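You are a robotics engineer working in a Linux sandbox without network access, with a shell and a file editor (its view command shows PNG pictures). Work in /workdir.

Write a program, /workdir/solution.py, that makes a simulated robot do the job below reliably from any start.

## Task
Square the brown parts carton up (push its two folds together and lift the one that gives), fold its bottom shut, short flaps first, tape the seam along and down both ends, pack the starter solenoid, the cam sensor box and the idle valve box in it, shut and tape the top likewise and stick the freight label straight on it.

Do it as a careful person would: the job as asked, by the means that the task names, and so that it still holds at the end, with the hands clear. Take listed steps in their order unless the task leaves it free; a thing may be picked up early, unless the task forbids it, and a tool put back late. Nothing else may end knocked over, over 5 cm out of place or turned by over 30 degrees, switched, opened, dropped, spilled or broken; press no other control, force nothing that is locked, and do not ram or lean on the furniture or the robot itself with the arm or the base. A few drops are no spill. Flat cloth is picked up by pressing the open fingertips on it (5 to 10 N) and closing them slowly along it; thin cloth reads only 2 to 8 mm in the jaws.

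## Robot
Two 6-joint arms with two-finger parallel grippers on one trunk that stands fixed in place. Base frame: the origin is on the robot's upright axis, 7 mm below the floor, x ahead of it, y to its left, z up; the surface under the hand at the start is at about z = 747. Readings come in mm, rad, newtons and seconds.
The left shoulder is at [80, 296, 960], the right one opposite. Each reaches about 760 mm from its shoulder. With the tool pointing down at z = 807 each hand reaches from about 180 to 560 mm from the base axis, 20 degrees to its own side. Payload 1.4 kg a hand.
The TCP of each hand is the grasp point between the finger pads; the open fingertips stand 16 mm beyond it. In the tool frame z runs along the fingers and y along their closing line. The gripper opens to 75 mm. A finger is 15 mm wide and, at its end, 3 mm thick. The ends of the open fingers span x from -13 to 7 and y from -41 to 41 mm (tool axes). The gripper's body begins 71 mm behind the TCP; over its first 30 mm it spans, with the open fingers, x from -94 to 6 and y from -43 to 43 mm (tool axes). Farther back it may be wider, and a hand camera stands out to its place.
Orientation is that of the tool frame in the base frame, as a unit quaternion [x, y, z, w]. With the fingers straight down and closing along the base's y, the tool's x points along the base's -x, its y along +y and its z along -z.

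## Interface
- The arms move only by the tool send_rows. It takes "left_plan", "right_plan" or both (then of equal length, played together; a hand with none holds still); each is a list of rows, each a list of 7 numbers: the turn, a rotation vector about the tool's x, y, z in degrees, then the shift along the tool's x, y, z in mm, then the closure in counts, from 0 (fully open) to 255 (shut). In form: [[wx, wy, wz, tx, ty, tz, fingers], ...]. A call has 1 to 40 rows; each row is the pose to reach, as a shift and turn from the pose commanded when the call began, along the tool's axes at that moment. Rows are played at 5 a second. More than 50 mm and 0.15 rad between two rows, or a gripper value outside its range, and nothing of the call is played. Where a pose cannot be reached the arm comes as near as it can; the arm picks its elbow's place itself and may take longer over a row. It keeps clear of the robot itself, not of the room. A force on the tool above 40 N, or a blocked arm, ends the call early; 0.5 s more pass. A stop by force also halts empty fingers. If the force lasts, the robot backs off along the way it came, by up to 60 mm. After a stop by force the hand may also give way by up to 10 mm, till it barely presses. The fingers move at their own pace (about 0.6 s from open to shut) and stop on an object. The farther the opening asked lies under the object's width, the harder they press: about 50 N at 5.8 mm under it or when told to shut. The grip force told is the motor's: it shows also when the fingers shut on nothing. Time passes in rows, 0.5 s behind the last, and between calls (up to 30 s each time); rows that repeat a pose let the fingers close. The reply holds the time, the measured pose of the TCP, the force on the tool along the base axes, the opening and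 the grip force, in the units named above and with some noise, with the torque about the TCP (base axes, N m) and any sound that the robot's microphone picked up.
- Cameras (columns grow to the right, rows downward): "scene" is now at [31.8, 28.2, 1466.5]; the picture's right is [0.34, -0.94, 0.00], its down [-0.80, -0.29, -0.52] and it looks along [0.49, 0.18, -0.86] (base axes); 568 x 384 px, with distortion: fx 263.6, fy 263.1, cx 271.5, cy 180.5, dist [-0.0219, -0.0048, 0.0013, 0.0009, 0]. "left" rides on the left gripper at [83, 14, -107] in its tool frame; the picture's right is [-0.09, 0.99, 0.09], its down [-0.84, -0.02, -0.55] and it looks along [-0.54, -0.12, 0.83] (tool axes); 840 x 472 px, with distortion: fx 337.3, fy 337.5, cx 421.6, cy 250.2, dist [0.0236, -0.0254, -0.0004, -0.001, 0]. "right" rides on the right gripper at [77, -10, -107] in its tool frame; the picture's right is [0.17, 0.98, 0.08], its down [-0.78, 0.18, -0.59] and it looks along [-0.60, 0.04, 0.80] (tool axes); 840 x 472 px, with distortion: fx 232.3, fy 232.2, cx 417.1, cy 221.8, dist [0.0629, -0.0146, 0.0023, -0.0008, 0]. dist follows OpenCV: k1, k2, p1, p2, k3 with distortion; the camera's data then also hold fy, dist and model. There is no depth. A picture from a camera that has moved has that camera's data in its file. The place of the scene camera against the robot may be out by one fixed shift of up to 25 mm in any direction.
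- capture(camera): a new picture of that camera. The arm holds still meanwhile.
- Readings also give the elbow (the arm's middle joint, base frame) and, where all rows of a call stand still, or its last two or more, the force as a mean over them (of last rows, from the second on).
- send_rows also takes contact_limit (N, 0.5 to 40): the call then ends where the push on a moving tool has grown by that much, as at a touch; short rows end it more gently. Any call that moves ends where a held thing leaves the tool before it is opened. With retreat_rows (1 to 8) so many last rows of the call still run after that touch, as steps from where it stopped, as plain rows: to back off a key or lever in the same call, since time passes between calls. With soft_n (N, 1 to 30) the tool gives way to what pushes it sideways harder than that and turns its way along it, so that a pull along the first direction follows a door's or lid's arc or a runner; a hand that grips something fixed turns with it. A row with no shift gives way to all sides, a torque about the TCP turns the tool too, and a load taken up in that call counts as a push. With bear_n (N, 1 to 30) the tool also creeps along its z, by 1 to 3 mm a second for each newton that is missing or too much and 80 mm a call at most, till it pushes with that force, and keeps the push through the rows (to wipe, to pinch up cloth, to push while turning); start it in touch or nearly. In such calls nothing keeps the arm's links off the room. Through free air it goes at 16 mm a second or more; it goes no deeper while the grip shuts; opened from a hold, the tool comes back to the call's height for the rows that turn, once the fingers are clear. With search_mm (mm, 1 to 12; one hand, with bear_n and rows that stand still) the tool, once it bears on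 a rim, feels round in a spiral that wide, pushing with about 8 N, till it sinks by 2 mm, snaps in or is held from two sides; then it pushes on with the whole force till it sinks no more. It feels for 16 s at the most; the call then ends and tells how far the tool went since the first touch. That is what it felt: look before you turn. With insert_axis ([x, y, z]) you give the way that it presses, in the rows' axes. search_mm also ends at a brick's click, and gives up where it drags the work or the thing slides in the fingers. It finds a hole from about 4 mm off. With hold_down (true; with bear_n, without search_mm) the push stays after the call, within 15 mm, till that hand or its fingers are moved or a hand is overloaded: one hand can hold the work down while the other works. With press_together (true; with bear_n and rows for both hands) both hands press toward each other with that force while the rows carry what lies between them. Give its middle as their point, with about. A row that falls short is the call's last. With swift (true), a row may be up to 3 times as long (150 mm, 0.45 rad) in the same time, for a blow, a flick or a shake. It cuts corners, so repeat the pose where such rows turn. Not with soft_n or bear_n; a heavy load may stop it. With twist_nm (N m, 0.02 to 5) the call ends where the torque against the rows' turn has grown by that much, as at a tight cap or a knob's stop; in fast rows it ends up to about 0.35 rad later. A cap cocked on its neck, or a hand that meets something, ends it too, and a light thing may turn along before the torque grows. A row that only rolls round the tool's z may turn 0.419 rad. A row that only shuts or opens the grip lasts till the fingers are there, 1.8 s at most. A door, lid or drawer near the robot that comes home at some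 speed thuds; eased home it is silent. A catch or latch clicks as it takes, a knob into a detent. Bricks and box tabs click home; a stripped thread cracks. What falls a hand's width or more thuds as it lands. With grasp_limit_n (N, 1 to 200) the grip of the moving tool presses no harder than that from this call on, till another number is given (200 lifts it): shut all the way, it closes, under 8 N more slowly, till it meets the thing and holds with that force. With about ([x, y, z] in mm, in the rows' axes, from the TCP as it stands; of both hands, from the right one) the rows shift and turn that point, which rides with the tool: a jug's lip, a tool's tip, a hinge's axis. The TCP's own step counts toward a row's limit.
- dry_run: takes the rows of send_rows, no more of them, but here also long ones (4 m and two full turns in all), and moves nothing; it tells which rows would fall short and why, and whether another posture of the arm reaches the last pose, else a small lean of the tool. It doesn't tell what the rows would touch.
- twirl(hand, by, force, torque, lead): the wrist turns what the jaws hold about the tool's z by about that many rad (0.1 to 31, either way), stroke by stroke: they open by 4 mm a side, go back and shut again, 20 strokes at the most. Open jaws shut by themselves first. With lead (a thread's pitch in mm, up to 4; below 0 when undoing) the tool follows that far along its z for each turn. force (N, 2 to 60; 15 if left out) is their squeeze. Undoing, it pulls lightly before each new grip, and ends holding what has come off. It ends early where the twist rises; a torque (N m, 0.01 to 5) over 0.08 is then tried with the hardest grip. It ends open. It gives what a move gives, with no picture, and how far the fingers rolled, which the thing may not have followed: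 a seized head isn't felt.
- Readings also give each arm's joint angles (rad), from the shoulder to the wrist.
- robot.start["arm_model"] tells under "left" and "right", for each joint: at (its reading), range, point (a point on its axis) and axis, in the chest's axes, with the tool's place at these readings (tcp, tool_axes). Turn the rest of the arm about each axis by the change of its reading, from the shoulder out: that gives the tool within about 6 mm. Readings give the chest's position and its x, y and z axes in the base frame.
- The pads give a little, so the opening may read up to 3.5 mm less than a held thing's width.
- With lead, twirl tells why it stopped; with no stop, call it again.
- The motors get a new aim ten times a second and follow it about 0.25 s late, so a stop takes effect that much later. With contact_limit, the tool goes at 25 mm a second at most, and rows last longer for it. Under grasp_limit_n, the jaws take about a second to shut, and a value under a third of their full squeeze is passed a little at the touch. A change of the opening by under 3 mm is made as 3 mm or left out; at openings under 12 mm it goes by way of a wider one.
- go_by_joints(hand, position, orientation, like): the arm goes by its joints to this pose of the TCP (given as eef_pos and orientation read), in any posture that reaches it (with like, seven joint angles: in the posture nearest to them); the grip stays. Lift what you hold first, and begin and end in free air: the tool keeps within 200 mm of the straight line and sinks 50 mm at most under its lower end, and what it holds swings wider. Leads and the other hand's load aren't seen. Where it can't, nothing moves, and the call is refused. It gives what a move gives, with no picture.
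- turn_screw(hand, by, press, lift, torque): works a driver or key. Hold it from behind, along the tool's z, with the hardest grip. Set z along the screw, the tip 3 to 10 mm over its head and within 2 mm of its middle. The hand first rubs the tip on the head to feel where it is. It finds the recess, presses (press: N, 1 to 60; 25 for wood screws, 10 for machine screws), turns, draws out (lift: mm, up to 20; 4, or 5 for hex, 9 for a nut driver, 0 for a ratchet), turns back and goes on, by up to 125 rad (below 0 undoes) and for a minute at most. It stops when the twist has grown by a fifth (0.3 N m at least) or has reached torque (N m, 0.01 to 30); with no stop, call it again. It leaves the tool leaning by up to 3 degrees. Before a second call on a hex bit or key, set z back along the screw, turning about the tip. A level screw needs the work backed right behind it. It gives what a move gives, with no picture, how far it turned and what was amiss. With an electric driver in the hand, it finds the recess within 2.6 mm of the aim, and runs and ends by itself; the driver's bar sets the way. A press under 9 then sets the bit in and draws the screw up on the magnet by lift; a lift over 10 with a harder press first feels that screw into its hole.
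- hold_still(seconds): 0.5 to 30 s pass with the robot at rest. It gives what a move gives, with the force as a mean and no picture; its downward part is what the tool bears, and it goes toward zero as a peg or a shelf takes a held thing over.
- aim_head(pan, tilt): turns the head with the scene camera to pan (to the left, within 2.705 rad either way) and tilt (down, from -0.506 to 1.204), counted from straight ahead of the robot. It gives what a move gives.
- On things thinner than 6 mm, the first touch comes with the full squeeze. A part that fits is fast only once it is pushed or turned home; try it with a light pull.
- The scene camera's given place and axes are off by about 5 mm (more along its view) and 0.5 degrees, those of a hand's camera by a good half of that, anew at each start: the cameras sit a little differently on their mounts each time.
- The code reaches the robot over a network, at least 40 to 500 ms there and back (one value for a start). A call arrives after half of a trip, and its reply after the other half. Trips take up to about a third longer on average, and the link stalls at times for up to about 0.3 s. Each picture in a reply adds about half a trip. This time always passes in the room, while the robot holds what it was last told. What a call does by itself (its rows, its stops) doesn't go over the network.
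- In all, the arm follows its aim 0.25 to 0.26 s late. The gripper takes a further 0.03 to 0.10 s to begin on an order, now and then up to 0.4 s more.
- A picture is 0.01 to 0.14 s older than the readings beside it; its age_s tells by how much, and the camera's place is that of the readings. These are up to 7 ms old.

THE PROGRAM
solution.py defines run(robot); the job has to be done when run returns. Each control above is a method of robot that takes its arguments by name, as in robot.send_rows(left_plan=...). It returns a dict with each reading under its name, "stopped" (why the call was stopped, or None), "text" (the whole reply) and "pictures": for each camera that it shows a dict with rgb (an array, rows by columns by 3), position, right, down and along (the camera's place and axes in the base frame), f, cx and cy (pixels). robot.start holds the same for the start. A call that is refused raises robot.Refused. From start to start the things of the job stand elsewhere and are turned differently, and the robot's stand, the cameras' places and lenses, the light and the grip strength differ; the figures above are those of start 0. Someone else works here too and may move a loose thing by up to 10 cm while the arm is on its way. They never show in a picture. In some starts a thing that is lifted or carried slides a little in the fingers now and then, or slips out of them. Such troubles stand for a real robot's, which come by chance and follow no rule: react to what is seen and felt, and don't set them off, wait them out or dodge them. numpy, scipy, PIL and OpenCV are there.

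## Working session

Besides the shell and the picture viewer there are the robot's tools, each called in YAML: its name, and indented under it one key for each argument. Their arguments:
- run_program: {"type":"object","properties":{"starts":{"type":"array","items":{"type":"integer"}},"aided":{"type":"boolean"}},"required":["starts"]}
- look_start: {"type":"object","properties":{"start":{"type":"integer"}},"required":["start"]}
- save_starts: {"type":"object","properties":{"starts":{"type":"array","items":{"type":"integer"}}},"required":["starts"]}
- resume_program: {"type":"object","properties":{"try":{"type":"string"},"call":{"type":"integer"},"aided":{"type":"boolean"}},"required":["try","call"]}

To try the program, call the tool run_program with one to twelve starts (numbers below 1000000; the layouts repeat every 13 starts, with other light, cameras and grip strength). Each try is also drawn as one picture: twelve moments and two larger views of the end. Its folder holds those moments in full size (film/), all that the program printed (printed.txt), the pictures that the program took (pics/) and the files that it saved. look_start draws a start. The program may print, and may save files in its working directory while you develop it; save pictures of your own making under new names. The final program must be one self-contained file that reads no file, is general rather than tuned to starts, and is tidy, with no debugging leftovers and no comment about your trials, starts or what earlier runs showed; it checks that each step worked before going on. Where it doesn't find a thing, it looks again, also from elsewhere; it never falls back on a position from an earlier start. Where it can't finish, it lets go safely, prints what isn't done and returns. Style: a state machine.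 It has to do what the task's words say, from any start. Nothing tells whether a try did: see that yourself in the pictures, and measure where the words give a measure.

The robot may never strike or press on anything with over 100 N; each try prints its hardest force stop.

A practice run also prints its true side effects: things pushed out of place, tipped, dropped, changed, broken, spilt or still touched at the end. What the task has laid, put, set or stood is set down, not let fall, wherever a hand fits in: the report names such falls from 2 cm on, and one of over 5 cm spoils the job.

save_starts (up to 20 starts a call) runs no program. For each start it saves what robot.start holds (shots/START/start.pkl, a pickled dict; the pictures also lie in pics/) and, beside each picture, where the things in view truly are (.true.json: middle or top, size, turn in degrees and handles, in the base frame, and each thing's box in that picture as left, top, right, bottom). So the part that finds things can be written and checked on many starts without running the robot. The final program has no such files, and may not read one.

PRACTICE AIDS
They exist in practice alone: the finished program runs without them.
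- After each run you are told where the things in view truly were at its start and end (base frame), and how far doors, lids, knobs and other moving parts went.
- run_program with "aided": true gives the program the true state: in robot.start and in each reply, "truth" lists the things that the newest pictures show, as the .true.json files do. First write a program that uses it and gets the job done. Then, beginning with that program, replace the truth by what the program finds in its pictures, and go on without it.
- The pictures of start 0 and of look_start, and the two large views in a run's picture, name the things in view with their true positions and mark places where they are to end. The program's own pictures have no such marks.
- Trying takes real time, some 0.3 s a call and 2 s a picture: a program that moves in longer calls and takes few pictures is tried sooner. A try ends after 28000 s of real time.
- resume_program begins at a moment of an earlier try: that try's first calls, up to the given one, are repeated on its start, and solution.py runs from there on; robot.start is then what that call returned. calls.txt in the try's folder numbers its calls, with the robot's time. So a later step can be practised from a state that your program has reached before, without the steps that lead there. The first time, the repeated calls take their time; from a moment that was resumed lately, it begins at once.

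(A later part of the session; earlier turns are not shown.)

```bash
cd /workdir && sed -n 1,175p src/fold.py
```

```text
TIP, RIDGE, BACK = vec(-1, 0, 16), vec(-53, 0, -27), pose(-45 * UP)
BOTTOM, TOP = 1, -1
SHORT_SIDES, LONG_SIDES = (0, 2), (1, 3)
# The angle between the walls, the push on the folds and how far the right fingers reach down past theirs.
# The first stroke opens the carton; the second takes a deeper hold and breaks the creases.
FIRST_STROKE = ((2, 4, 9), (6, 6, 10), (6, 24, 10), (10, 22, 10), (15, 18, 11), (22, 13, 12), (30, 9, 13), (45, 6, 14), (58, 5, 14),
                (40, 1, 12), (22, 0, 10), (14, 0, 10))
SECOND_STROKE = ((18, 0, 10), (30, 1, 26), (45, 4, 24), (60, 5, 22), (75, 4, 22), (90, 4, 22), (100, 4, 22), (110, 4, 22))


def behind_tips():
    balls = hand_balls(0.0)
    return balls[balls[:, 2] < -5]


def front_of(carton):
    """The x, y and yaw of the wall on which the carton lies."""
    return vec(*wall(carton.K, 3, carton.square)[:2, 3], heading(carton.K[:3, 0]))


def opened(rig, front, square):
    return Carton(lying(rig.table, *front, square), square)


def fold_push(rig, front, hand, angle, force=0.0, depth=22.0):
    """The axes of a hand's fingertips, and their push: the left stops one fold, the right lifts the one that gives."""
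    F = pose([*front[:2], rig.table], rot(UP, front[2])) @ pose(-LENGTH / 2 * X)
    u, v = F[:3, 0], F[:3, 1]
    stop, fold = apply(F, [-3, 0, 3]), apply(F, [LENGTH + WIDTH * cosd(angle) + 1, 0, WIDTH * sind(angle) + 3])
    across, depth = unit(fold - stop), min(depth, fold[2] - rig.table)
    if hand == "left":
        return pose(stop, frame(rot(v, -np.clip(angle - 70, 33, 42)) @ -UP, -u)), 0.85 * force * (across @ u) * u - 4 * UP, stop
    R = frame(rot(v, -np.clip(0.35 * (angle - 30), 0, 25)) @ -UP, -u)
    return tip_at(fold, R, (0, 3 + 0.2 * depth, -depth)), -force * across, fold


def squaring_hold(rig, front, hand):
    """The tool's pose in its fingertips' axes, leaning along the fold as the arm needs it, and the room that leaves."""
    choices = [(aside, lean, roll) for aside in (0, -20, 20) for lean in range(-42, 43, 7) for roll in (0, 180)]
    tools = np.array([tip_at(aside * X, rot(Y, lean) @ rot(UP, roll), TIP) for aside, lean, roll in choices])
    frames = np.array([fold_push(rig, front, hand, angle)[0] for angle in (2, 2, 2, 60, 100, 140, 110)])
    frames[[0, 1, -1], :3, 3] += np.outer([70, 0, 25], UP) - np.outer([9, 9, 30], SIDE[hand] * rot(UP, front[2]) @ X)
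    ways = frames[None] @ tools[:, None]
    above = (moved(ways[:, 2], behind_tips()) @ vec(0, 0, 1, -1)).min(1) - frames[2, 2, 3]
    spare = np.minimum(leeway(rig, hand, ways, ("carton", "bench", "arm"), 0), np.minimum(4 * above, 22))
    best = np.argmax(spare - [0.15 * abs(aside) + 0.12 * abs(lean) for aside, lean, _ in choices])
    return tools[best], spare[best]


def squaring_rooms(rig, carton):
    """A function that yields the rooms for squaring up the flat carton somewhere else and standing it on end from there."""
    G, room = flap_pinches(Carton(np.eye(4), 86), BOTTOM)
    goals, start, clear = standing_places(rig), carton.K, min(footing(rig, carton.boxes()), 8)
    ends = {h: np.minimum(3 * room, np.max([pinch_room(rig, h, K, G) for K in goals], 0)) for h in HANDS}

    def rooms(there):
        front = front_of(there)
        yield min(footing(rig, opened(rig, front, angle).boxes()) for angle in (2, 120, 140)) + 5
        yield footing(rig, carton.boxes(blend(start, there.K, 0.5))) - clear + 14
        yield min(on_bench(rig, *apply(there.K, reach * X)[:2]) - least for reach, least in ((-195, 20), (0, 55), (195, -30)))
        for hand in HANDS:
            yield squaring_hold(rig, front, hand)[1]
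        yield max(np.minimum(end[end > 8], pinch_room(rig, h, lying(rig.table, *front, 86), G[end > 8])).max(initial=-50)
                  for h, end in ends.items()) - 4

    return rooms


def square_up(rig, carton):
    """Pushes the carton's two folds together, and on past square so that it stays open."""
    front, start = front_of(carton), max(carton.square - 15, 2)
    u, holds = rot(UP, front[2]) @ X, {h: squaring_hold(rig, front, h)[0] for h in HANDS}

    def keys(hand, stages):
        return [pushing(T @ holds[hand], *push) for T, *push in (fold_push(rig, front, hand, *stage) for stage in stages)]

    first = {h: pose(-9 * SIDE[h] * u) @ keys(h, [(start, 0)])[0][0] for h in HANDS}
    front[:2] -= 9 * u[:2]
    travel(rig, "left", pose(70 * UP) @ first["left"], SHUT, rest=0)
    reach_for_carton(rig, "right", pose(70 * UP) @ first["right"], SHUT)
    rig.move(rest=0, **{h: pose(14 * UP) @ T for h, T in first.items()})
    rig.move(speed=35, left=[first["left"], pushing(first["left"], -3 * UP)], right=first["right"])
    if carton.square < 20:
        rig.move(speed=80, **{h: keys(h, FIRST_STROKE) for h in HANDS})
    rig.move(speed=65, **{h: keys(h, [stage for stage in SECOND_STROKE if stage[0] >= start]) for h in HANDS})
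    carton.become(rig, opened(rig, front, SECOND_STROKE[-1][0]))
    rig.move(rest=0, left=pose(25 * (UP - u)) @ rig.aim("left"))
    park(rig, "left")
    rig.move(speed=65, rest=15, right=keys("right", ((125, 4), (140, 4))))
    rig.move(speed=80, right=keys("right", [(angle, 0) for angle in range(140, 60, -15)]))
    carton.become(rig, opened(rig, front, 86))


def drag_plan(rig, carton, goal):
    """The room, and each hand's way, for sliding the flat or shut carton by its top, the fingertips clear of a tape."""
    top = corners(carton.boxes())[:, 2].max() - 3
    ends = [pose([*K[:2, 3], top], rot(UP, heading(K[:3, 0]))) for K in (carton.K, goal)]
    level = np.array([pose(lift * UP) @ blend(*ends, s) for s, lift in ((0, 35), (0, 0), (0.5, 0), (1, 0), (1, 35))])
    spots = patch(0, 0, 0, 320, 160, 80) if carton.square < 45 else patch(0, 0, 0, 190, 126, 95)
    R = attitudes(-UP, 45, 15, 30)
    tools = tip_at(spots[:, None], R, TIP).reshape(-1, 4, 4)
    ways, firsts, spots = level[None] @ tools[:, None], len(R) * np.arange(len(spots)), np.repeat(spots, len(R), 0)
    upright = np.minimum(4 * (moved(tools, behind_tips()) @ vec(0, 0, 1, -1)).min(1) + 6, -55 * tools[:, 2, 2] - 30)
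    spare = {hand: np.minimum(leeway(rig, hand, ways, ("carton", "arm", "bench"), 0), upright) for hand in HANDS}
    a, b = ((np.argsort(-spare[hand].reshape(-1, len(R)), 1)[:, :5] + firsts[:, None]).ravel() for hand in HANDS)
    right = swept(rig, "right", ways[b, 1:4], 0)
    gap = np.array([ball_gap(left, right).min(1) for left in swept(rig, "left", ways[a, 1:4], 0)])
    span = np.linalg.norm(spots[a, None] - spots[b], axis=2) - 0.3 * np.linalg.norm(spots[a, None] + spots[b], axis=2)
    room = np.minimum(np.minimum(spare["left"][a, None], spare["right"][b]), np.minimum(gap - 20, span / 8 - 6))
    i, j = np.unravel_index(room.argmax(), room.shape)
    return room.max(), {"left": ways[a[i]], "right": ways[b[j]]}


def drag(rig, carton, goal, down=5.0):
    """Slides the flat or shut carton over the bench, as far toward the goal as the hands reach."""
    for share in (1, 0.6, 0.3):
        K = blend(carton.K, goal, share)
        room, ways = drag_plan(rig, carton, K)
        if room > 3:
            break
    else:
        raise Failed("the carton's top is out of reach")
    keys = {}
    for hand, (_, *way, _) in ways.items():
        run = apply(way[-1], TIP) - apply(way[0], TIP)
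        force = 0.36 * down * run / max(np.linalg.norm(run), 8) - down * UP
        keys[hand] = [way[0], pushing(way[0], -down * UP)] + [pushing(T, force, apply(T, TIP)) for T in way]
    travel(rig, "left", ways["left"][0], SHUT, rest=0)
    reach_for_carton(rig, "right", ways["right"][0], SHUT)
    rig.move(speed=80, rest=2, **keys)
    rig.move(speed=80, **{hand: list(way[-2:]) for hand, way in ways.items()})
    carton.become(rig, carton.at(K))


def flap_pinches(carton, end, sides=range(4)):
    """Tool poses, in the carton's axes, that pinch a flap by its free edge, and the room that each leaves."""
    G = np.array([hinge(np.eye(4), side, end, carton.square) @ turn(Y, -carton.flaps(end)[side])
                  @ pose([0, s * ((WIDTH, LENGTH)[side % 2] / 2 - 34), FLAP - 14], rot(X, lean) @ frame(-UP, face * X))
                  for side in sides for s in np.linspace(-1, 1, 7) for lean in range(-60, 61, 10) for face in (1, -1)])
    room = box_gap(moved(np.stack([G, G @ BACK], 1), hand_balls(40)), carton.boxes(np.eye(4))).min(1)
    return G[room > 3], room[room > 3]


def pinch_room(rig, hand, K, G):
    return leeway(rig, hand, np.stack([K @ G @ BACK, K @ G, pose(45 * UP) @ K @ G], 1), ("carton", "arm"), 40)


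def pinch(rig, hand, T):
    reach_for_carton(rig, hand, T @ BACK, closure(40))
    rig.move(speed=80, **{hand: T})
    rig.grip(**{hand: SHUT})
    if not 1.2 < rig.opening(hand) < 9:
        raise Failed("the fingers missed a flap")


def unpinch(rig, hand, width):
    if rig.arms[hand].load.any():
        rig.move(**{hand: rig.aim(hand)})
    rig.grip(**{hand: closure(width)})
    rig.move(**{hand: rig.aim(hand) @ BACK})


def standing_places(rig):
    """Poses of the carton standing bottom up, clear of the things."""
    def at(x, y, yaw):
        return pose([x, y, rig.table + HEIGHT / 2 + FLAP], rot(UP, yaw))

    def rooms(place):
        return footing(rig, carton_boxes(at(*place))) - 15, on_bench(rig, *place[:2]) - 110

    return [at(*roomiest(places_round(vec(440, -110, yaw), (0, 15, 30), (0, -20, -40), 0), rooms, 15)[0])
            for yaw in (90, 105, 120, 135)]


def carry(rig, carton, *goals):
```

```bash
cd /workdir && for s in 53 54 55 57 58 59 60 62; do echo "--- $s"; awk '/^== .* square /{p=1} /^== .* stand 0/{p=0} p' runs/085_start$s/log.txt | grep -v "place" | cut -c1-150; done
```

```text
--- 53
== 56 square 0 113 s cpu 12
56 drag [389 -231 -105]
64  seen 0 [393 -231 -104] d [4 0 0] 2 [0 0 0 0] [96] | W=2  |[411 -152 739] y-105 t0
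64 square_up
78  seen 0 [425 -125 -103] d [11 25 1] 89 [0 0 0 0] [97 50 29 21 76 97] |  |[426 -121 739] y-103 t0
--- 54
== 56 square 0 108 s cpu 12
56 drag [370 -210 -117]
64  seen 0 [370 -210 -118] d [0 0 -1] 2 [0 0 0 0] [93] | W=2  |[417 -136 748] y-117 t0
64 square_up
78  seen 0 [331 -306 -109] d [-78 -169 9] 88 [0 0 0 0] [89 15 17 30 18 89] | W=89  |[344 -301 748] y-109 t0
--- 55
== 56 square 0 130 s cpu 11
56 drag [440 -173 -101]
64  seen 0 [444 -176 -103] d [4 -3 -2] 2 [0 0 0 0] [96] |  |[461 -96 749] y-103 t0
64 square_up
78  seen 0 [474 -64 -101] d [12 31 2] 90 [0 0 0 0] [97 36 17 15 98 97] | W=90  |[473 -61 749] y-101 t0
--- 57
== 56 square 0 112 s cpu 11
56 drag [406 -219 -103]
64  seen 0 [404 -218 -102] d [-1 1 1] 2 [0 0 0 0] [94] | W=2  |[427 -143 735] y-102 t0
64 square_up
78  seen 2 [404 -207 -102] d [-17 -70 0] 5 [0 0 0 0] [35 93 95 46 46 35] | W=2  |[431 -133 735] y-102 t0
!! 78 the carton has not stayed open @ square<step<run<<module>
== 78 square 1 183 s cpu 17
79  seen 0 [404 -207 -102] d [0 0 0] 5 [0 0 0 0] [94] | W=2  |[431 -133 735] y-102 t0
80  seen 0 [404 -207 -102] d [0 0 0] 5 [0 0 0 0] [96 95 95 45 47 36] | W=2  |[431 -133 735] y-102 t0
80 square_up
94  seen 0 [439 -95 -99] d [18 31 3] 89 [0 0 0 0] [99 43 24 62 80 99] |  |[447 -94 735] y-99 t0
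--- 58
== 56 square 0 109 s cpu 11
56 drag [440 -221 -104]
64  seen 0 [441 -219 -103] d [1 2 1] 2 [0 0 0 0] [91] |  |[468 -140 746] y-103 t0
64 square_up
78  seen 0 [467 -123 -100] d [8 15 3] 89 [0 0 0 0] [100 55 36 81 79 100] |  |[480 -120 746] y-100 t0
--- 59
== 56 square 0 112 s cpu 11
56 drag [419 -274 -120]
64  seen 0 [419 -276 -119] d [0 -1 0] 2 [0 0 0 0] [89] | W=2  |[454 -209 750] y-119 t0
64 square_up
78  seen 4 [425 -266 -121] d [-35 -63 -1] 14 [0 0 0 0] [43 58 87 88 89 43] | W=14  |[460 -201 750] y-120 t0
!! 78 the carton has not stayed open @ square<step<run<<module>
== 78 square 1 186 s cpu 16
79  seen 0 [425 -266 -121] d [0 0 0] 14 [0 0 0 0] [89] | W=14  |[460 -201 750] y-120 t0
80  seen 0 [426 -266 -120] d [0 0 0] 14 [0 0 0 0] [86 57 86 86 87 43] | W=14  |[460 -201 750] y-120 t0
80 square_up
94  seen 0 [438 -261 -119] d [-29 -65 1] 63 [0 0 0 0] [78 59 75 77 75 78] | W=64  |[451 -233 750] y-119 t0
!! 94 the carton has not stayed open @ square<step<run<<module>
== 94 square 2 233 s cpu 19
95  seen 0 [438 -261 -119] d [0 0 0] 63 [0 0 0 0] [80] | W=64  |[451 -233 750] y-119 t0
96  seen 0 [438 -261 -119] d [0 0 0] 63 [0 0 0 0] [77 61 31 74 73 45] | W=64  |[451 -233 750] y-119 t0
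96 square_up
108  seen 0 [477 -191 -118] d [20 36 1] 92 [0 0 0 0] [100 11 19 22 100 100] | W=92  |[471 -196 750] y-118 t0
--- 60
== 56 square 0 101 s cpu 11
56 drag [385 -226 -112]
64  seen 0 [389 -228 -113] d [4 -1 0] 2 [0 0 0 0] [85] | W=2  |[404 -149 734] y-112 t0
64 square_up
78  seen 0 [428 -146 -110] d [7 5 3] 89 [0 0 0 0] [90 39 19 15 91 90] |  |[416 -139 734] y-109 t0
--- 62
== 56 square 0 103 s cpu 11
56 drag [410 -92 -107]
64  seen 0 [412 -91 -108] d [2 0 0] 2 [0 0 0 0] [97] |  |[449 -11 745] y-108 t0
64 square_up
78  seen 2 [414 -84 -108] d [-23 -72 0] 12 [0 0 0 0] [46 76 94 94 94 46] |  |[451 -4 745] y-108 t0
!! 78 the carton has not stayed open @ square<step<run<<module>
== 78 square 1 167 s cpu 15
79  seen 0 [414 -84 -108] d [0 0 0] 12 [0 0 0 0] [92] |  |[451 -4 745] y-108 t0
80  seen 0 [414 -84 -108] d [0 0 0] 12 [0 0 0 0] [94 70 93 93 94 46] |  |[451 -4 745] y-108 t0
80 square_up
94  seen 3 [417 -88 -109] d [-22 -82 0] 15 [0 0 0 0] [47 78 92 93 91 47] |  |[455 -9 745] y-109 t0
!! 94 the carton has not stayed open @ square<step<run<<module>
== 94 square 2 211 s cpu 18
95  seen 0 [417 -87 -109] d [0 0 0] 15 [0 0 0 0] [93] |  |[455 -9 745] y-109 t0
96  seen 0 [417 -88 -109] d [0 0 0] 15 [0 0 0 0] [92 71 93 92 93 47] |  |[455 -9 745] y-109 t0
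96 square_up
110  seen 4 [427 -85 -110] d [-16 -74 -2] 15 [0 0 0 0] [48 75 92 93 94 48] |  |[466 -8 745] y-111 t0
!! 110 the carton has not stayed open @ square<step<run<<module>
END 110 square 256 s cpu 20
```

```bash
cd /workdir && ls runs/084_start48 | grep -v -E '^(ck|v)_' ; ls dev | head -80; for s in 53 54 55 57 58 59 60 62; do echo "--- $s"; grep -E "square_up" runs/085_start$s/moves.txt | grep -v -E "travel|reach_for" | head -7| cut -c1-200; done
```

```text
calls.txt
film
film.png
log.txt
moves.txt
pics
printed.txt
solution.py
build.py
calib.py
clamp.py
crop.py
devlib.py
dry.py
dv.py
e1.py
e10.py
e11a.py
e12.py
e13.py
e14.py
e14b.py
e15.py
e16.py
e17.py
e18.py
e19.py
e2.py
e20.py
e21.py
e22.py
e23.py
e24.py
e25.py
e26.py
e27.py
e28.py
e29.py
e3.py
e30.py
e31.py
e32.py
e33.py
e34.py
e35.py
e36.py
e37.py
e38.py
e39.py
e4.py
e40.py
e41.py
e42.py
e43.py
e44.py
e45.py
e46.py
e5.py
e6.py
e7.py
e8.py
e9.py
faces.py
fake.py
fitcal.py
fitkin.py
gun.py
inl.pkl
job.py
label.py
lay.pkl
lib0.py
model.py
mont.py
off.py
pack.py
plan.py
pre.py
rig.py
see.py
sub.py
top.py
tp.py
vis0.py
wrap.py
--- 53
64 square_up
  68 square_up<square l[437 -21 771] d[2 0 3] r[0 0 0] F[-1 0 2] o0.0 r[331 -432 768] d[-1 -1 0] r[0 0 0] F[1 1 1] o0.0
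  69 square_up<square l[434 -20 755] d[0 1 1] r[0 0 0] F[-1 1 4] o0.0 r[332 -432 756] d[0 -1 3] r[0 0 0] F[-1 0 5] o0.0
  71 square_up<square l[435 -20 754] d[0 2 0] r[0 0 0] F[-2 2 5] o0.0 r[336 -409 786] d[-1 1 0] r[0 0 0] F[0 0 0] o0.0
  72 square_up<square l[435 -19 754] d[0 1 1] r[0 0 0] F[0 4 4] o0.0 r[397 -203 896] d[9 9 7] r[2 -3 1] F[0 -2 2] o0.0
  73 square_up<square l[443 3 777] d[1 -1 0] r[0 0 0] F[1 -1 -2] o0.0
  75 square_up<square r[409 -142 849] d[5 5 7] r[1 -1 0] F[-1 -2 4] o0.0
--- 54
64 square_up
  68 square_up<square l[465 -17 782] d[0 0 2] r[0 0 0] F[1 0 1] o0.0 r[289 -404 783] d[3 -1 2] r[0 0 0] F[0 0 1] o0.0
  69 square_up<square l[464 -17 769] d[0 0 2] r[0 0 0] F[-2 1 4] o0.0 r[288 -403 769] d[2 0 2] r[0 0 0] F[0 0 1] o0.0
  71 square_up<square l[462 -15 768] d[-3 2 1] r[0 1 0] F[0 1 6] o0.0 r[298 -384 799] d[1 0 0] r[0 0 0] F[0 0 -1] o0.0
  72 square_up<square l[462 -15 767] d[-3 1 2] r[0 1 0] F[0 2 4] o0.0 r[389 -199 922] d[-5 3 20] r[1 0 0] F[-1 0 11] o0.0
  73 square_up<square l[475 7 786] d[-2 1 -5] r[0 1 0] F[-1 0 0] o0.0
  75 square_up<square r[433 -136 883] d[8 6 28] r[2 -4 1] F[-7 -4 14] o0.0
--- 55
64 square_up
  68 square_up<square l[480 32 777] d[0 -2 0] r[0 0 0] F[-1 0 0] o0.0 r[392 -379 781] d[1 0 2] r[0 0 0] F[0 0 1] o0.0
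  69 square_up<square l[479 33 763] d[0 -1 0] r[0 0 0] F[1 -1 3] o0.0 r[392 -379 766] d[1 0 1] r[0 0 0] F[0 0 0] o0.0
  71 square_up<square l[479 34 763] d[0 0 0] r[0 0 0] F[0 1 4] o0.0 r[396 -359 798] d[0 -1 1] r[0 0 0] F[0 -1 1] o0.0
  72 square_up<square l[478 33 762] d[-2 -2 0] r[0 0 -1] F[0 2 3] o0.0 r[445 -152 902] d[3 6 2] r[1 -1 0] F[0 -3 1] o0.0
  73 square_up<square l[485 58 786] d[0 -2 -1] r[0 0 0] F[1 0 -1] o0.0
  75 square_up<square r[457 -85 857] d[1 7 4] r[1 -1 1] F[-1 -2 2] o0.0
--- 57
64 square_up
  68 square_up<square l[418 -5 767] d[1 -1 3] r[0 0 0] F[-1 1 2] o0.0 r[360 -423 769] d[2 -1 2] r[0 0 0] F[0 0 0] o0.0
  69 square_up<square l[417 -3 750] d[-1 1 1] r[0 0 0] F[-1 0 4] o0.0 r[359 -424 755] d[2 -1 3] r[0 -1 0] F[0 0 1] o0.0
  71 square_up<square l[416 -3 750] d[-2 1 1] r[0 1 0] F[-1 2 6] o0.0 r[363 -402 787] d[1 -1 3] r[0 0 0] F[0 0 0] o0.0
  72 square_up<square l[415 -3 749] d[-2 0 1] r[0 1 -1] F[0 3 5] o0.0 r[411 -183 880] d[6 17 -8] r[4 -2 -1] F[-1 -1 0] o0.0
  73 square_up<square l[423 22 774] d[0 0 1] r[0 0 0] F[0 0 -2] o0.0
  75 square_up<square r[427 -117 832] d[8 16 -8] r[3 -2 -1] F[-1 0 0] o0.0
--- 58
64 square_up
  68 square_up<square l[475 -8 775] d[-1 1 4] r[0 0 0] F[-2 1 1] o0.0 r[390 -423 776] d[0 0 1] r[0 0 0] F[0 1 1] o0.0
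  69 square_up<square l[475 -8 760] d[-1 1 3] r[0 0 0] F[-2 3 4] o0.0 r[392 -423 762] d[1 0 1] r[0 0 0] F[-1 0 0] o0.0
  71 square_up<square l[476 -7 759] d[0 2 1] r[0 1 0] F[-1 3 6] o0.0 r[395 -402 795] d[0 -1 2] r[-1 0 0] F[0 0 0] o0.0
  72 square_up<square l[476 -7 759] d[-1 1 2] r[0 0 -1] F[-2 6 6] o0.0 r[443 -194 903] d[3 6 7] r[1 -1 1] F[0 -2 2] o0.0
  73 square_up<square l[482 16 779] d[0 -1 -3] r[1 0 0] F[-1 0 0] o0.0
  75 square_up<square r[457 -135 860] d[2 -1 11] r[0 0 1] F[-1 -3 5] o0.0
--- 59
64 square_up
  68 square_up<square l[519 -85 783] d[2 0 3] r[0 0 0] F[0 0 0] o0.0 r[314 -459 784] d[2 -3 3] r[0 0 0] F[-1 -1 0] o0.0
  69 square_up<square l[517 -85 768] d[0 0 2] r[0 0 0] F[-1 0 3] o0.0 r[313 -457 769] d[1 -1 2] r[0 0 0] F[0 0 0] o0.0
  71 square_up<square l[518 -85 768] d[1 0 2] r[0 0 0] F[-1 0 4] o0.0 r[323 -437 801] d[0 0 2] r[0 0 0] F[0 1 1] o0.0
  72 square_up<square l[517 -85 767] d[0 -1 2] r[0 0 0] F[0 1 3] o0.0 r[435 -242 894] d[11 15 -8] r[4 -3 0] F[-1 0 -1] o0.0
  73 square_up<square l[531 -62 784] d[1 1 -7] r[0 1 0] F[6 -1 -1] o0.0
  75 square_up<square r[467 -184 846] d[10 15 -8] r[3 -3 0] F[-1 -1 0] o0.0
--- 60
64 square_up
  68 square_up<square l[463 -26 763] d[1 0 1] r[0 0 0] F[-1 1 -1] o0.0 r[303 -421 765] d[0 -1 1] r[0 0 0] F[1 0 1] o0.0
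  69 square_up<square l[462 -25 750] d[0 2 2] r[0 0 0] F[-1 2 5] o0.0 r[304 -420 751] d[1 -1 1] r[0 0 0] F[0 0 0] o0.0
  71 square_up<square l[462 -26 750] d[0 1 2] r[0 0 0] F[-2 3 6] o0.0 r[312 -400 783] d[0 -1 1] r[-1 0 0] F[0 0 2] o0.0
  72 square_up<square l[461 -25 749] d[-1 0 2] r[0 0 -1] F[0 4 4] o0.0 r[395 -205 885] d[4 4 0] r[1 -1 1] F[-1 -2 0] o0.0
  73 square_up<square l[472 -3 770] d[0 0 -3] r[0 0 0] F[-1 -1 0] o0.0
  75 square_up<square r[417 -153 853] d[-1 -6 15] r[-1 0 1] F[-1 -3 6] o0.0
--- 62
64 square_up
  68 square_up<square l[477 115 777] d[0 0 0] r[0 0 0] F[0 0 2] o0.0 r[340 -287 773] d[3 0 1] r[0 0 0] F[-1 0 2] o0.0
  69 square_up<square l[477 116 760] d[1 1 -3] r[1 0 0] F[0 -1 3] o0.0 r[338 -287 760] d[1 0 3] r[0 0 0] F[-6 0 9] o0.0
  71 square_up<square l[477 117 759] d[1 2 -3] r[1 0 0] F[-2 0 3] o0.0 r[344 -266 791] d[0 0 2] r[0 0 0] F[-1 -1 1] o0.0
  72 square_up<square l[477 116 759] d[0 0 -2] r[1 -1 0] F[0 1 1] o0.0 r[407 -54 884] d[1 18 -9] r[5 0 0] F[0 -1 1] o0.0
  73 square_up<square l[484 139 783] d[-1 -1 -3] r[0 0 0] F[4 -1 -1] o0.0
  75 square_up<square r[426 10 836] d[0 18 -9] r[5 0 0] F[-1 0 1] o0.0
```

```bash
cd /workdir && awk '/^TIP, RIDGE/{p=1} /^def squaring_hold/{p=0} p' runs/084_start48/solution.py | grep -v '^$' | sed -n '4,8p;16,40p'; awk '/^def square_up/{p=1} /^def drag_plan/{p=0} p' runs/084_start48/solution.py; for d in runs/07[5-9]_* runs/08[0-4]_*; do [ -f $d/log.txt ] && grep -A1 "^[0-9]* square_up" $d/log.txt | grep -v square_up | grep -v '^--' | sed "s#^#$(basename $d) #" | cut -c1-110; done
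```

```text
# The angle between the walls and the push on the folds, as the carton is squared up and its creases are broken.
SQUARING = ((2, 4), (6, 6), (6, 24), (10, 22), (15, 18), (22, 13), (30, 9), (45, 6), (60, 5), (75, 4), (90, 4), (100, 4),
            (110, 4))
def behind_tips():
    balls = hand_balls(0.0)
    """The axes of a hand's fingertips, and their push: the left stops one fold, the right lifts the one that gives."""
    F = pose([*front[:2], rig.table], rot(UP, front[2])) @ pose(-LENGTH / 2 * X)
    u, v = F[:3, 0], F[:3, 1]
    stop, fold = apply(F, [-3, 0, 3]), apply(F, [LENGTH + WIDTH * cosd(angle) + 1, 0, WIDTH * sind(angle) + 3])
    across, depth = unit(fold - stop), min(9 + 0.15 * angle, 18)
    if hand == "left":
        return pose(stop, frame(rot(v, -np.clip(angle - 70, 33, 42)) @ -UP, -u)), 0.85 * force * (across @ u) * u - 4 * UP, stop
    R = frame(rot(v, -np.clip(0.35 * (angle - 30), 0, 25)) @ -UP, -u)
    return tip_at(fold, R, (0, 3 + 0.2 * depth, -depth)), -force * across, fold
def square_up(rig, carton):
    """Pushes the carton's two folds together, and on past square so that it stays open."""
    front, start = front_of(carton), max(carton.square - 15, 2)
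    u, holds = rot(UP, front[2]) @ X, {h: squaring_hold(rig, front, h)[0] for h in HANDS}

    def keys(hand, stages):
        return [pushing(T @ holds[hand], *push) for T, *push in (fold_push(rig, front, hand, *stage) for stage in stages)]

    first = {h: pose(-9 * SIDE[h] * u) @ keys(h, [(start, 0)])[0][0] for h in HANDS}
    front[:2] -= 9 * u[:2]
    travel(rig, "left", pose(70 * UP) @ first["left"], SHUT, rest=0)
    reach_for_carton(rig, "right", pose(70 * UP) @ first["right"], SHUT)
    rig.move(rest=0, **{h: pose(14 * UP) @ T for h, T in first.items()})
    rig.move(speed=35, left=[first["left"], pushing(first["left"], -3 * UP)], right=first["right"])
    rig.move(speed=80, **{h: keys(h, [stage for stage in SQUARING if stage[0] >= start]) for h in HANDS})
    carton.become(rig, opened(rig, front, SQUARING[-1][0]))
    rig.move(rest=0, left=pose(25 * (UP - u)) @ rig.aim("left"))
    park(rig, "left")
    rig.move(speed=80, rest=15, right=keys("right", ((125, 4), (140, 4))))
    rig.move(speed=80, right=keys("right", [(angle, 0) for angle in range(140, 60, -15)]))
    carton.become(rig, opened(rig, front, 86))


079_start0 101  locate gun [604 -365 -53] 1.0 0.88 T[614 -375 776 -54 0]
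079_start6 95  seen 0 [478 -194 -115] d [0 1 1] 89 [0 0 0 0] [99 32 19 99] | W=89  |[490 -191 746] y-114 t0
080_start0 76  seen 0 [455 -46 -105] d [11 25 1] 89 [0 0 0 0] [96 14 12 19] | W=88  |[461 -49 748] y-105 t0
080_start6 STOP 68 stopped in row 5 (right hand): the force on the tool passed its limit at 40 N (the readings
080_start6 87  seen 0 [504 -127 -113] d [13 21 0] 89 [0 0 0 0] [99 16 18 99] |  |[515 -123 746] y-112 t0
080_start8 STOP 68 stopped in row 5 (right hand): the force on the tool passed its limit at 40 N (the readings
080_start8 STOP 81 stopped in row 1 (left hand): the force on the tool passed its limit at 40 N (the readings 
080_start8 STOP 92 stopped in row 4 (right hand): the force on the tool passed its limit at 51 N (the readings
080_start9 87  seen 0 [411 -161 -107] d [11 31 4] 88 [0 0 0 0] [93 51 20 20] | W=88  |[402 -154 751] y-106 t0
081_start0 87  seen 0 [455 -49 -105] d [10 20 2] 89 [0 0 0 0] [99 15 16 23] | W=88  |[461 -53 748] y-105 t0
083_start1 118  seen 0 [445 -123 -111] d [7 23 -1] 88 [0 0 0 0] [95 11 11 15] |  |[441 -122 739] y-111 t0
083_start2 77  seen 0 [454 -140 -120] d [13 19 5] 88 [0 0 0 0] [90 14 17 21] | W=88  |[466 -139 748] y-120 t0
083_start3 77  seen 0 [447 -77 -101] d [9 21 1] 88 [0 0 0 0] [98 23 16 15] |  |[449 -72 749] y-102 t0
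083_start4 77  seen 0 [444 -163 -113] d [7 7 1] 89 [0 0 0 0] [98 31 13 98] | W=88  |[449 -162 747] y-113 t0
083_start6 77  seen 0 [480 -127 -111] d [8 14 1] 89 [0 0 0 0] [98 18 17 98] |  |[492 -124 746] y-111 t0
083_start8 77  seen 0 [433 -123 -109] d [13 23 2] 89 [0 0 0 0] [98 31 12 99] |  |[421 -119 734] y-109 t0
084_start41 77  seen 0 [417 -131 -114] d [3 4 4] 88 [0 0 0 0] [86 29 20 86] | W=88  |[427 -126 748] y-114 t0
084_start44 109  seen 0 [431 -46 -101] d [11 35 -4] 87 [0 0 0 0] [98 4 13 95] | W=87  |[436 -39 735] y-101 t0
084_start46 77  seen 0 [440 -147 -111] d [12 27 -2] 88 [0 0 0 0] [99 31 41 74] | W=88  |[444 -148 750] y-111 t
084_start47 77  seen 0 [408 -138 -108] d [5 7 5] 89 [0 0 0 0] [96 36 28 90] |  |[400 -135 734] y-107 t0
084_start48 88  seen 0 [403 -163 -107] d [7 18 3] 88 [0 0 0 0] [95 49 29 82] | W=88  |[401 -160 751] y-107 t0
084_start49 77  seen 0 [450 17 -109] d [9 27 -1] 89 [0 0 0 0] [99 12 15 25] | W=88  |[461 20 745] y-109 t0
084_start50 77  seen 0 [439 -98 -108] d [12 31 0] 87 [0 0 0 0] [98 32 19 16] |  |[452 -96 740] y-107 t0
084_start51 88  seen 0 [462 -130 -116] d [13 19 2] 88 [0 0 0 0] [93 9 15 93] |  |[468 -130 748] y-115 t0
```

```bash
cd /workdir && grep -E "square_up|NOTE|STOP|!!" runs/084_start44/moves.txt | grep -v -E "travel|reach_for" | head -24| cut -c1-260; for d in runs/083_* runs/084_*; do grep -E "square_up<" $d/moves.txt | grep -v -E "travel|reach_for|park" | sed -n '3p;5p' | sed -E "s#^.*(r\[[^]]*\] d.*)#$(basename $d) \1#" | tr '\n' ' ' ; echo; done
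```

```text
64 square_up
  68 square_up<square l[418 -5 767] d[1 1 3] r[0 0 0] F[-1 1 1] o0.0 r[367 -428 768] d[2 -2 1] r[0 0 0] F[1 -1 1] o0.0
  69 square_up<square l[416 -5 751] d[-1 1 1] r[0 0 0] F[0 0 3] o0.0 r[366 -427 755] d[2 0 1] r[0 0 0] F[0 0 0] o0.0
!! 71 a move ended early, stopped in row 22 (right hand): the force on the tool passed its limit at 85 N (the readin @ square_up<square<step<run
  71 square_up<square l[420 -2 753] d[0 0 0] r[0 0 0] F[0 0 -1] o0.0 r[398 -237 914] d[0 0 0] r[0 0 0] F[-2 -2 1] o0.0
96 square_up
  100 square_up<square l[421 50 762] d[-3 0 -3] r[0 1 -1] F[-1 0 2] o0.0 r[388 -362 760] d[6 10 -7] r[2 -2 -1] F[0 -1 0] o0.0
  101 square_up<square l[418 49 751] d[-6 0 0] r[0 1 -1] F[-2 2 8] o0.0 r[387 -362 752] d[6 10 0] r[2 -1 -1] F[-2 -1 9] o0.0
  103 square_up<square l[417 50 750] d[-7 0 0] r[-1 2 -1] F[-2 5 8] o0.0 r[414 -136 887] d[6 6 -5] r[3 -1 -1] F[0 -4 0] o0.0
  104 square_up<square l[418 78 763] d[-9 3 -11] r[1 2 0] F[0 1 -3] o0.0
  106 square_up<square r[421 -62 849] d[5 14 4] r[3 -1 0] F[-1 -2 2] o0.0
  107 square_up<square r[397 -257 879] d[3 7 -6] r[2 -1 -1] F[1 1 0] o0.0
!! 141 a move ended early, stopped in row 3 (left hand): the held thing left the tool @ tuck<fold_bottom_short<step<run
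!! 232 the tape gun is out of reach @ move_gun<tape<tape_bottom<step
!! 234 the tape gun is out of reach @ move_gun<tape<tape_bottom<step
083_start1 r[412 -202 898] d[2 2 5] r[0 -1 0] F[-2 -2 4] o0.0 083_start1 r[434 -136 850] d[1 4 5] r[1 -1 0] F[-2 -3 4] o0.0 
083_start2 r[425 -215 902] d[8 3 -2] r[1 -3 0] F[0 -3 0] o0.0 083_start2 r[461 -160 863] d[5 2 7] r[1 -2 0] F[-2 -1 4] o0.0 
083_start3 r[421 -153 903] d[3 5 -2] r[1 -1 0] F[-1 -3 1] o0.0 083_start3 r[437 -87 865] d[5 5 8] r[1 -1 1] F[-2 -2 4] o0.0 
083_start4 r[410 -223 902] d[3 3 0] r[1 -1 1] F[-1 -2 3] o0.0 083_start4 r[435 -168 867] d[-1 -4 12] r[-1 0 1] F[-3 -3 6] o0.0 
083_start6 r[446 -193 900] d[3 4 -1] r[1 -1 1] F[-2 -4 0] o0.0 083_start6 r[471 -133 865] d[2 1 12] r[0 -1 1] F[-1 -2 4] o0.0 
083_start8 r[397 -198 886] d[5 4 -2] r[1 -1 0] F[-1 -3 2] o0.0 083_start8 r[422 -135 849] d[4 4 8] r[1 -1 0] F[-1 -2 3] o0.0 
084_start41 r[403 -196 903] d[4 2 -2] r[0 -1 0] F[-2 -4 0] o0.0 084_start41 r[430 -143 872] d[-1 -5 14] r[0 0 0] F[-2 -3 5] o0.0 
!! 71 a move ended early, stopped in row 22 (right hand): the force on the tool passed its limit at 85 N (the readin @ square_up<square<step<run 084_start44 r[388 -362 760] d[6 10 -7] r[2 -2 -1] F[0 -1 0] o0.0 
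084_start46 r[400 -230 910] d[-1 1 5] r[0 0 1] F[-1 -2 2] o0.0 084_start46 r[429 -160 862] d[4 7 5] r[2 -2 0] F[-1 -2 2] o0.0 
084_start47 r[400 -206 883] d[7 3 -4] r[1 -2 0] F[-1 -3 0] o0.0 084_start47 r[421 -150 853] d[2 -4 14] r[-1 -1 0] F[-2 -3 6] o0.0 
084_start48 r[390 -244 902] d[1 1 -3] r[0 -1 0] F[0 -3 2] o0.0 084_start48 r[416 -181 865] d[3 1 8] r[1 -2 0] F[-2 -2 4] o0.0 
084_start49 r[412 -64 908] d[2 4 11] r[0 -2 1] F[-1 -2 3] o0.0 084_start49 r[434 3 858] d[3 6 8] r[1 -1 1] F[-2 -1 3] o0.0 
084_start50 r[403 -185 898] d[0 2 1] r[0 0 0] F[-3 -4 1] o0.0 084_start50 r[428 -114 852] d[5 9 2] r[2 -1 0] F[-2 -2 2] o0.0 
084_start51 r[418 -198 900] d[4 4 -1] r[1 -1 0] F[-3 -4 0] o0.0 084_start51 r[448 -139 863] d[3 3 9] r[1 -1 0] F[-2 -2 4] o0.0 
```

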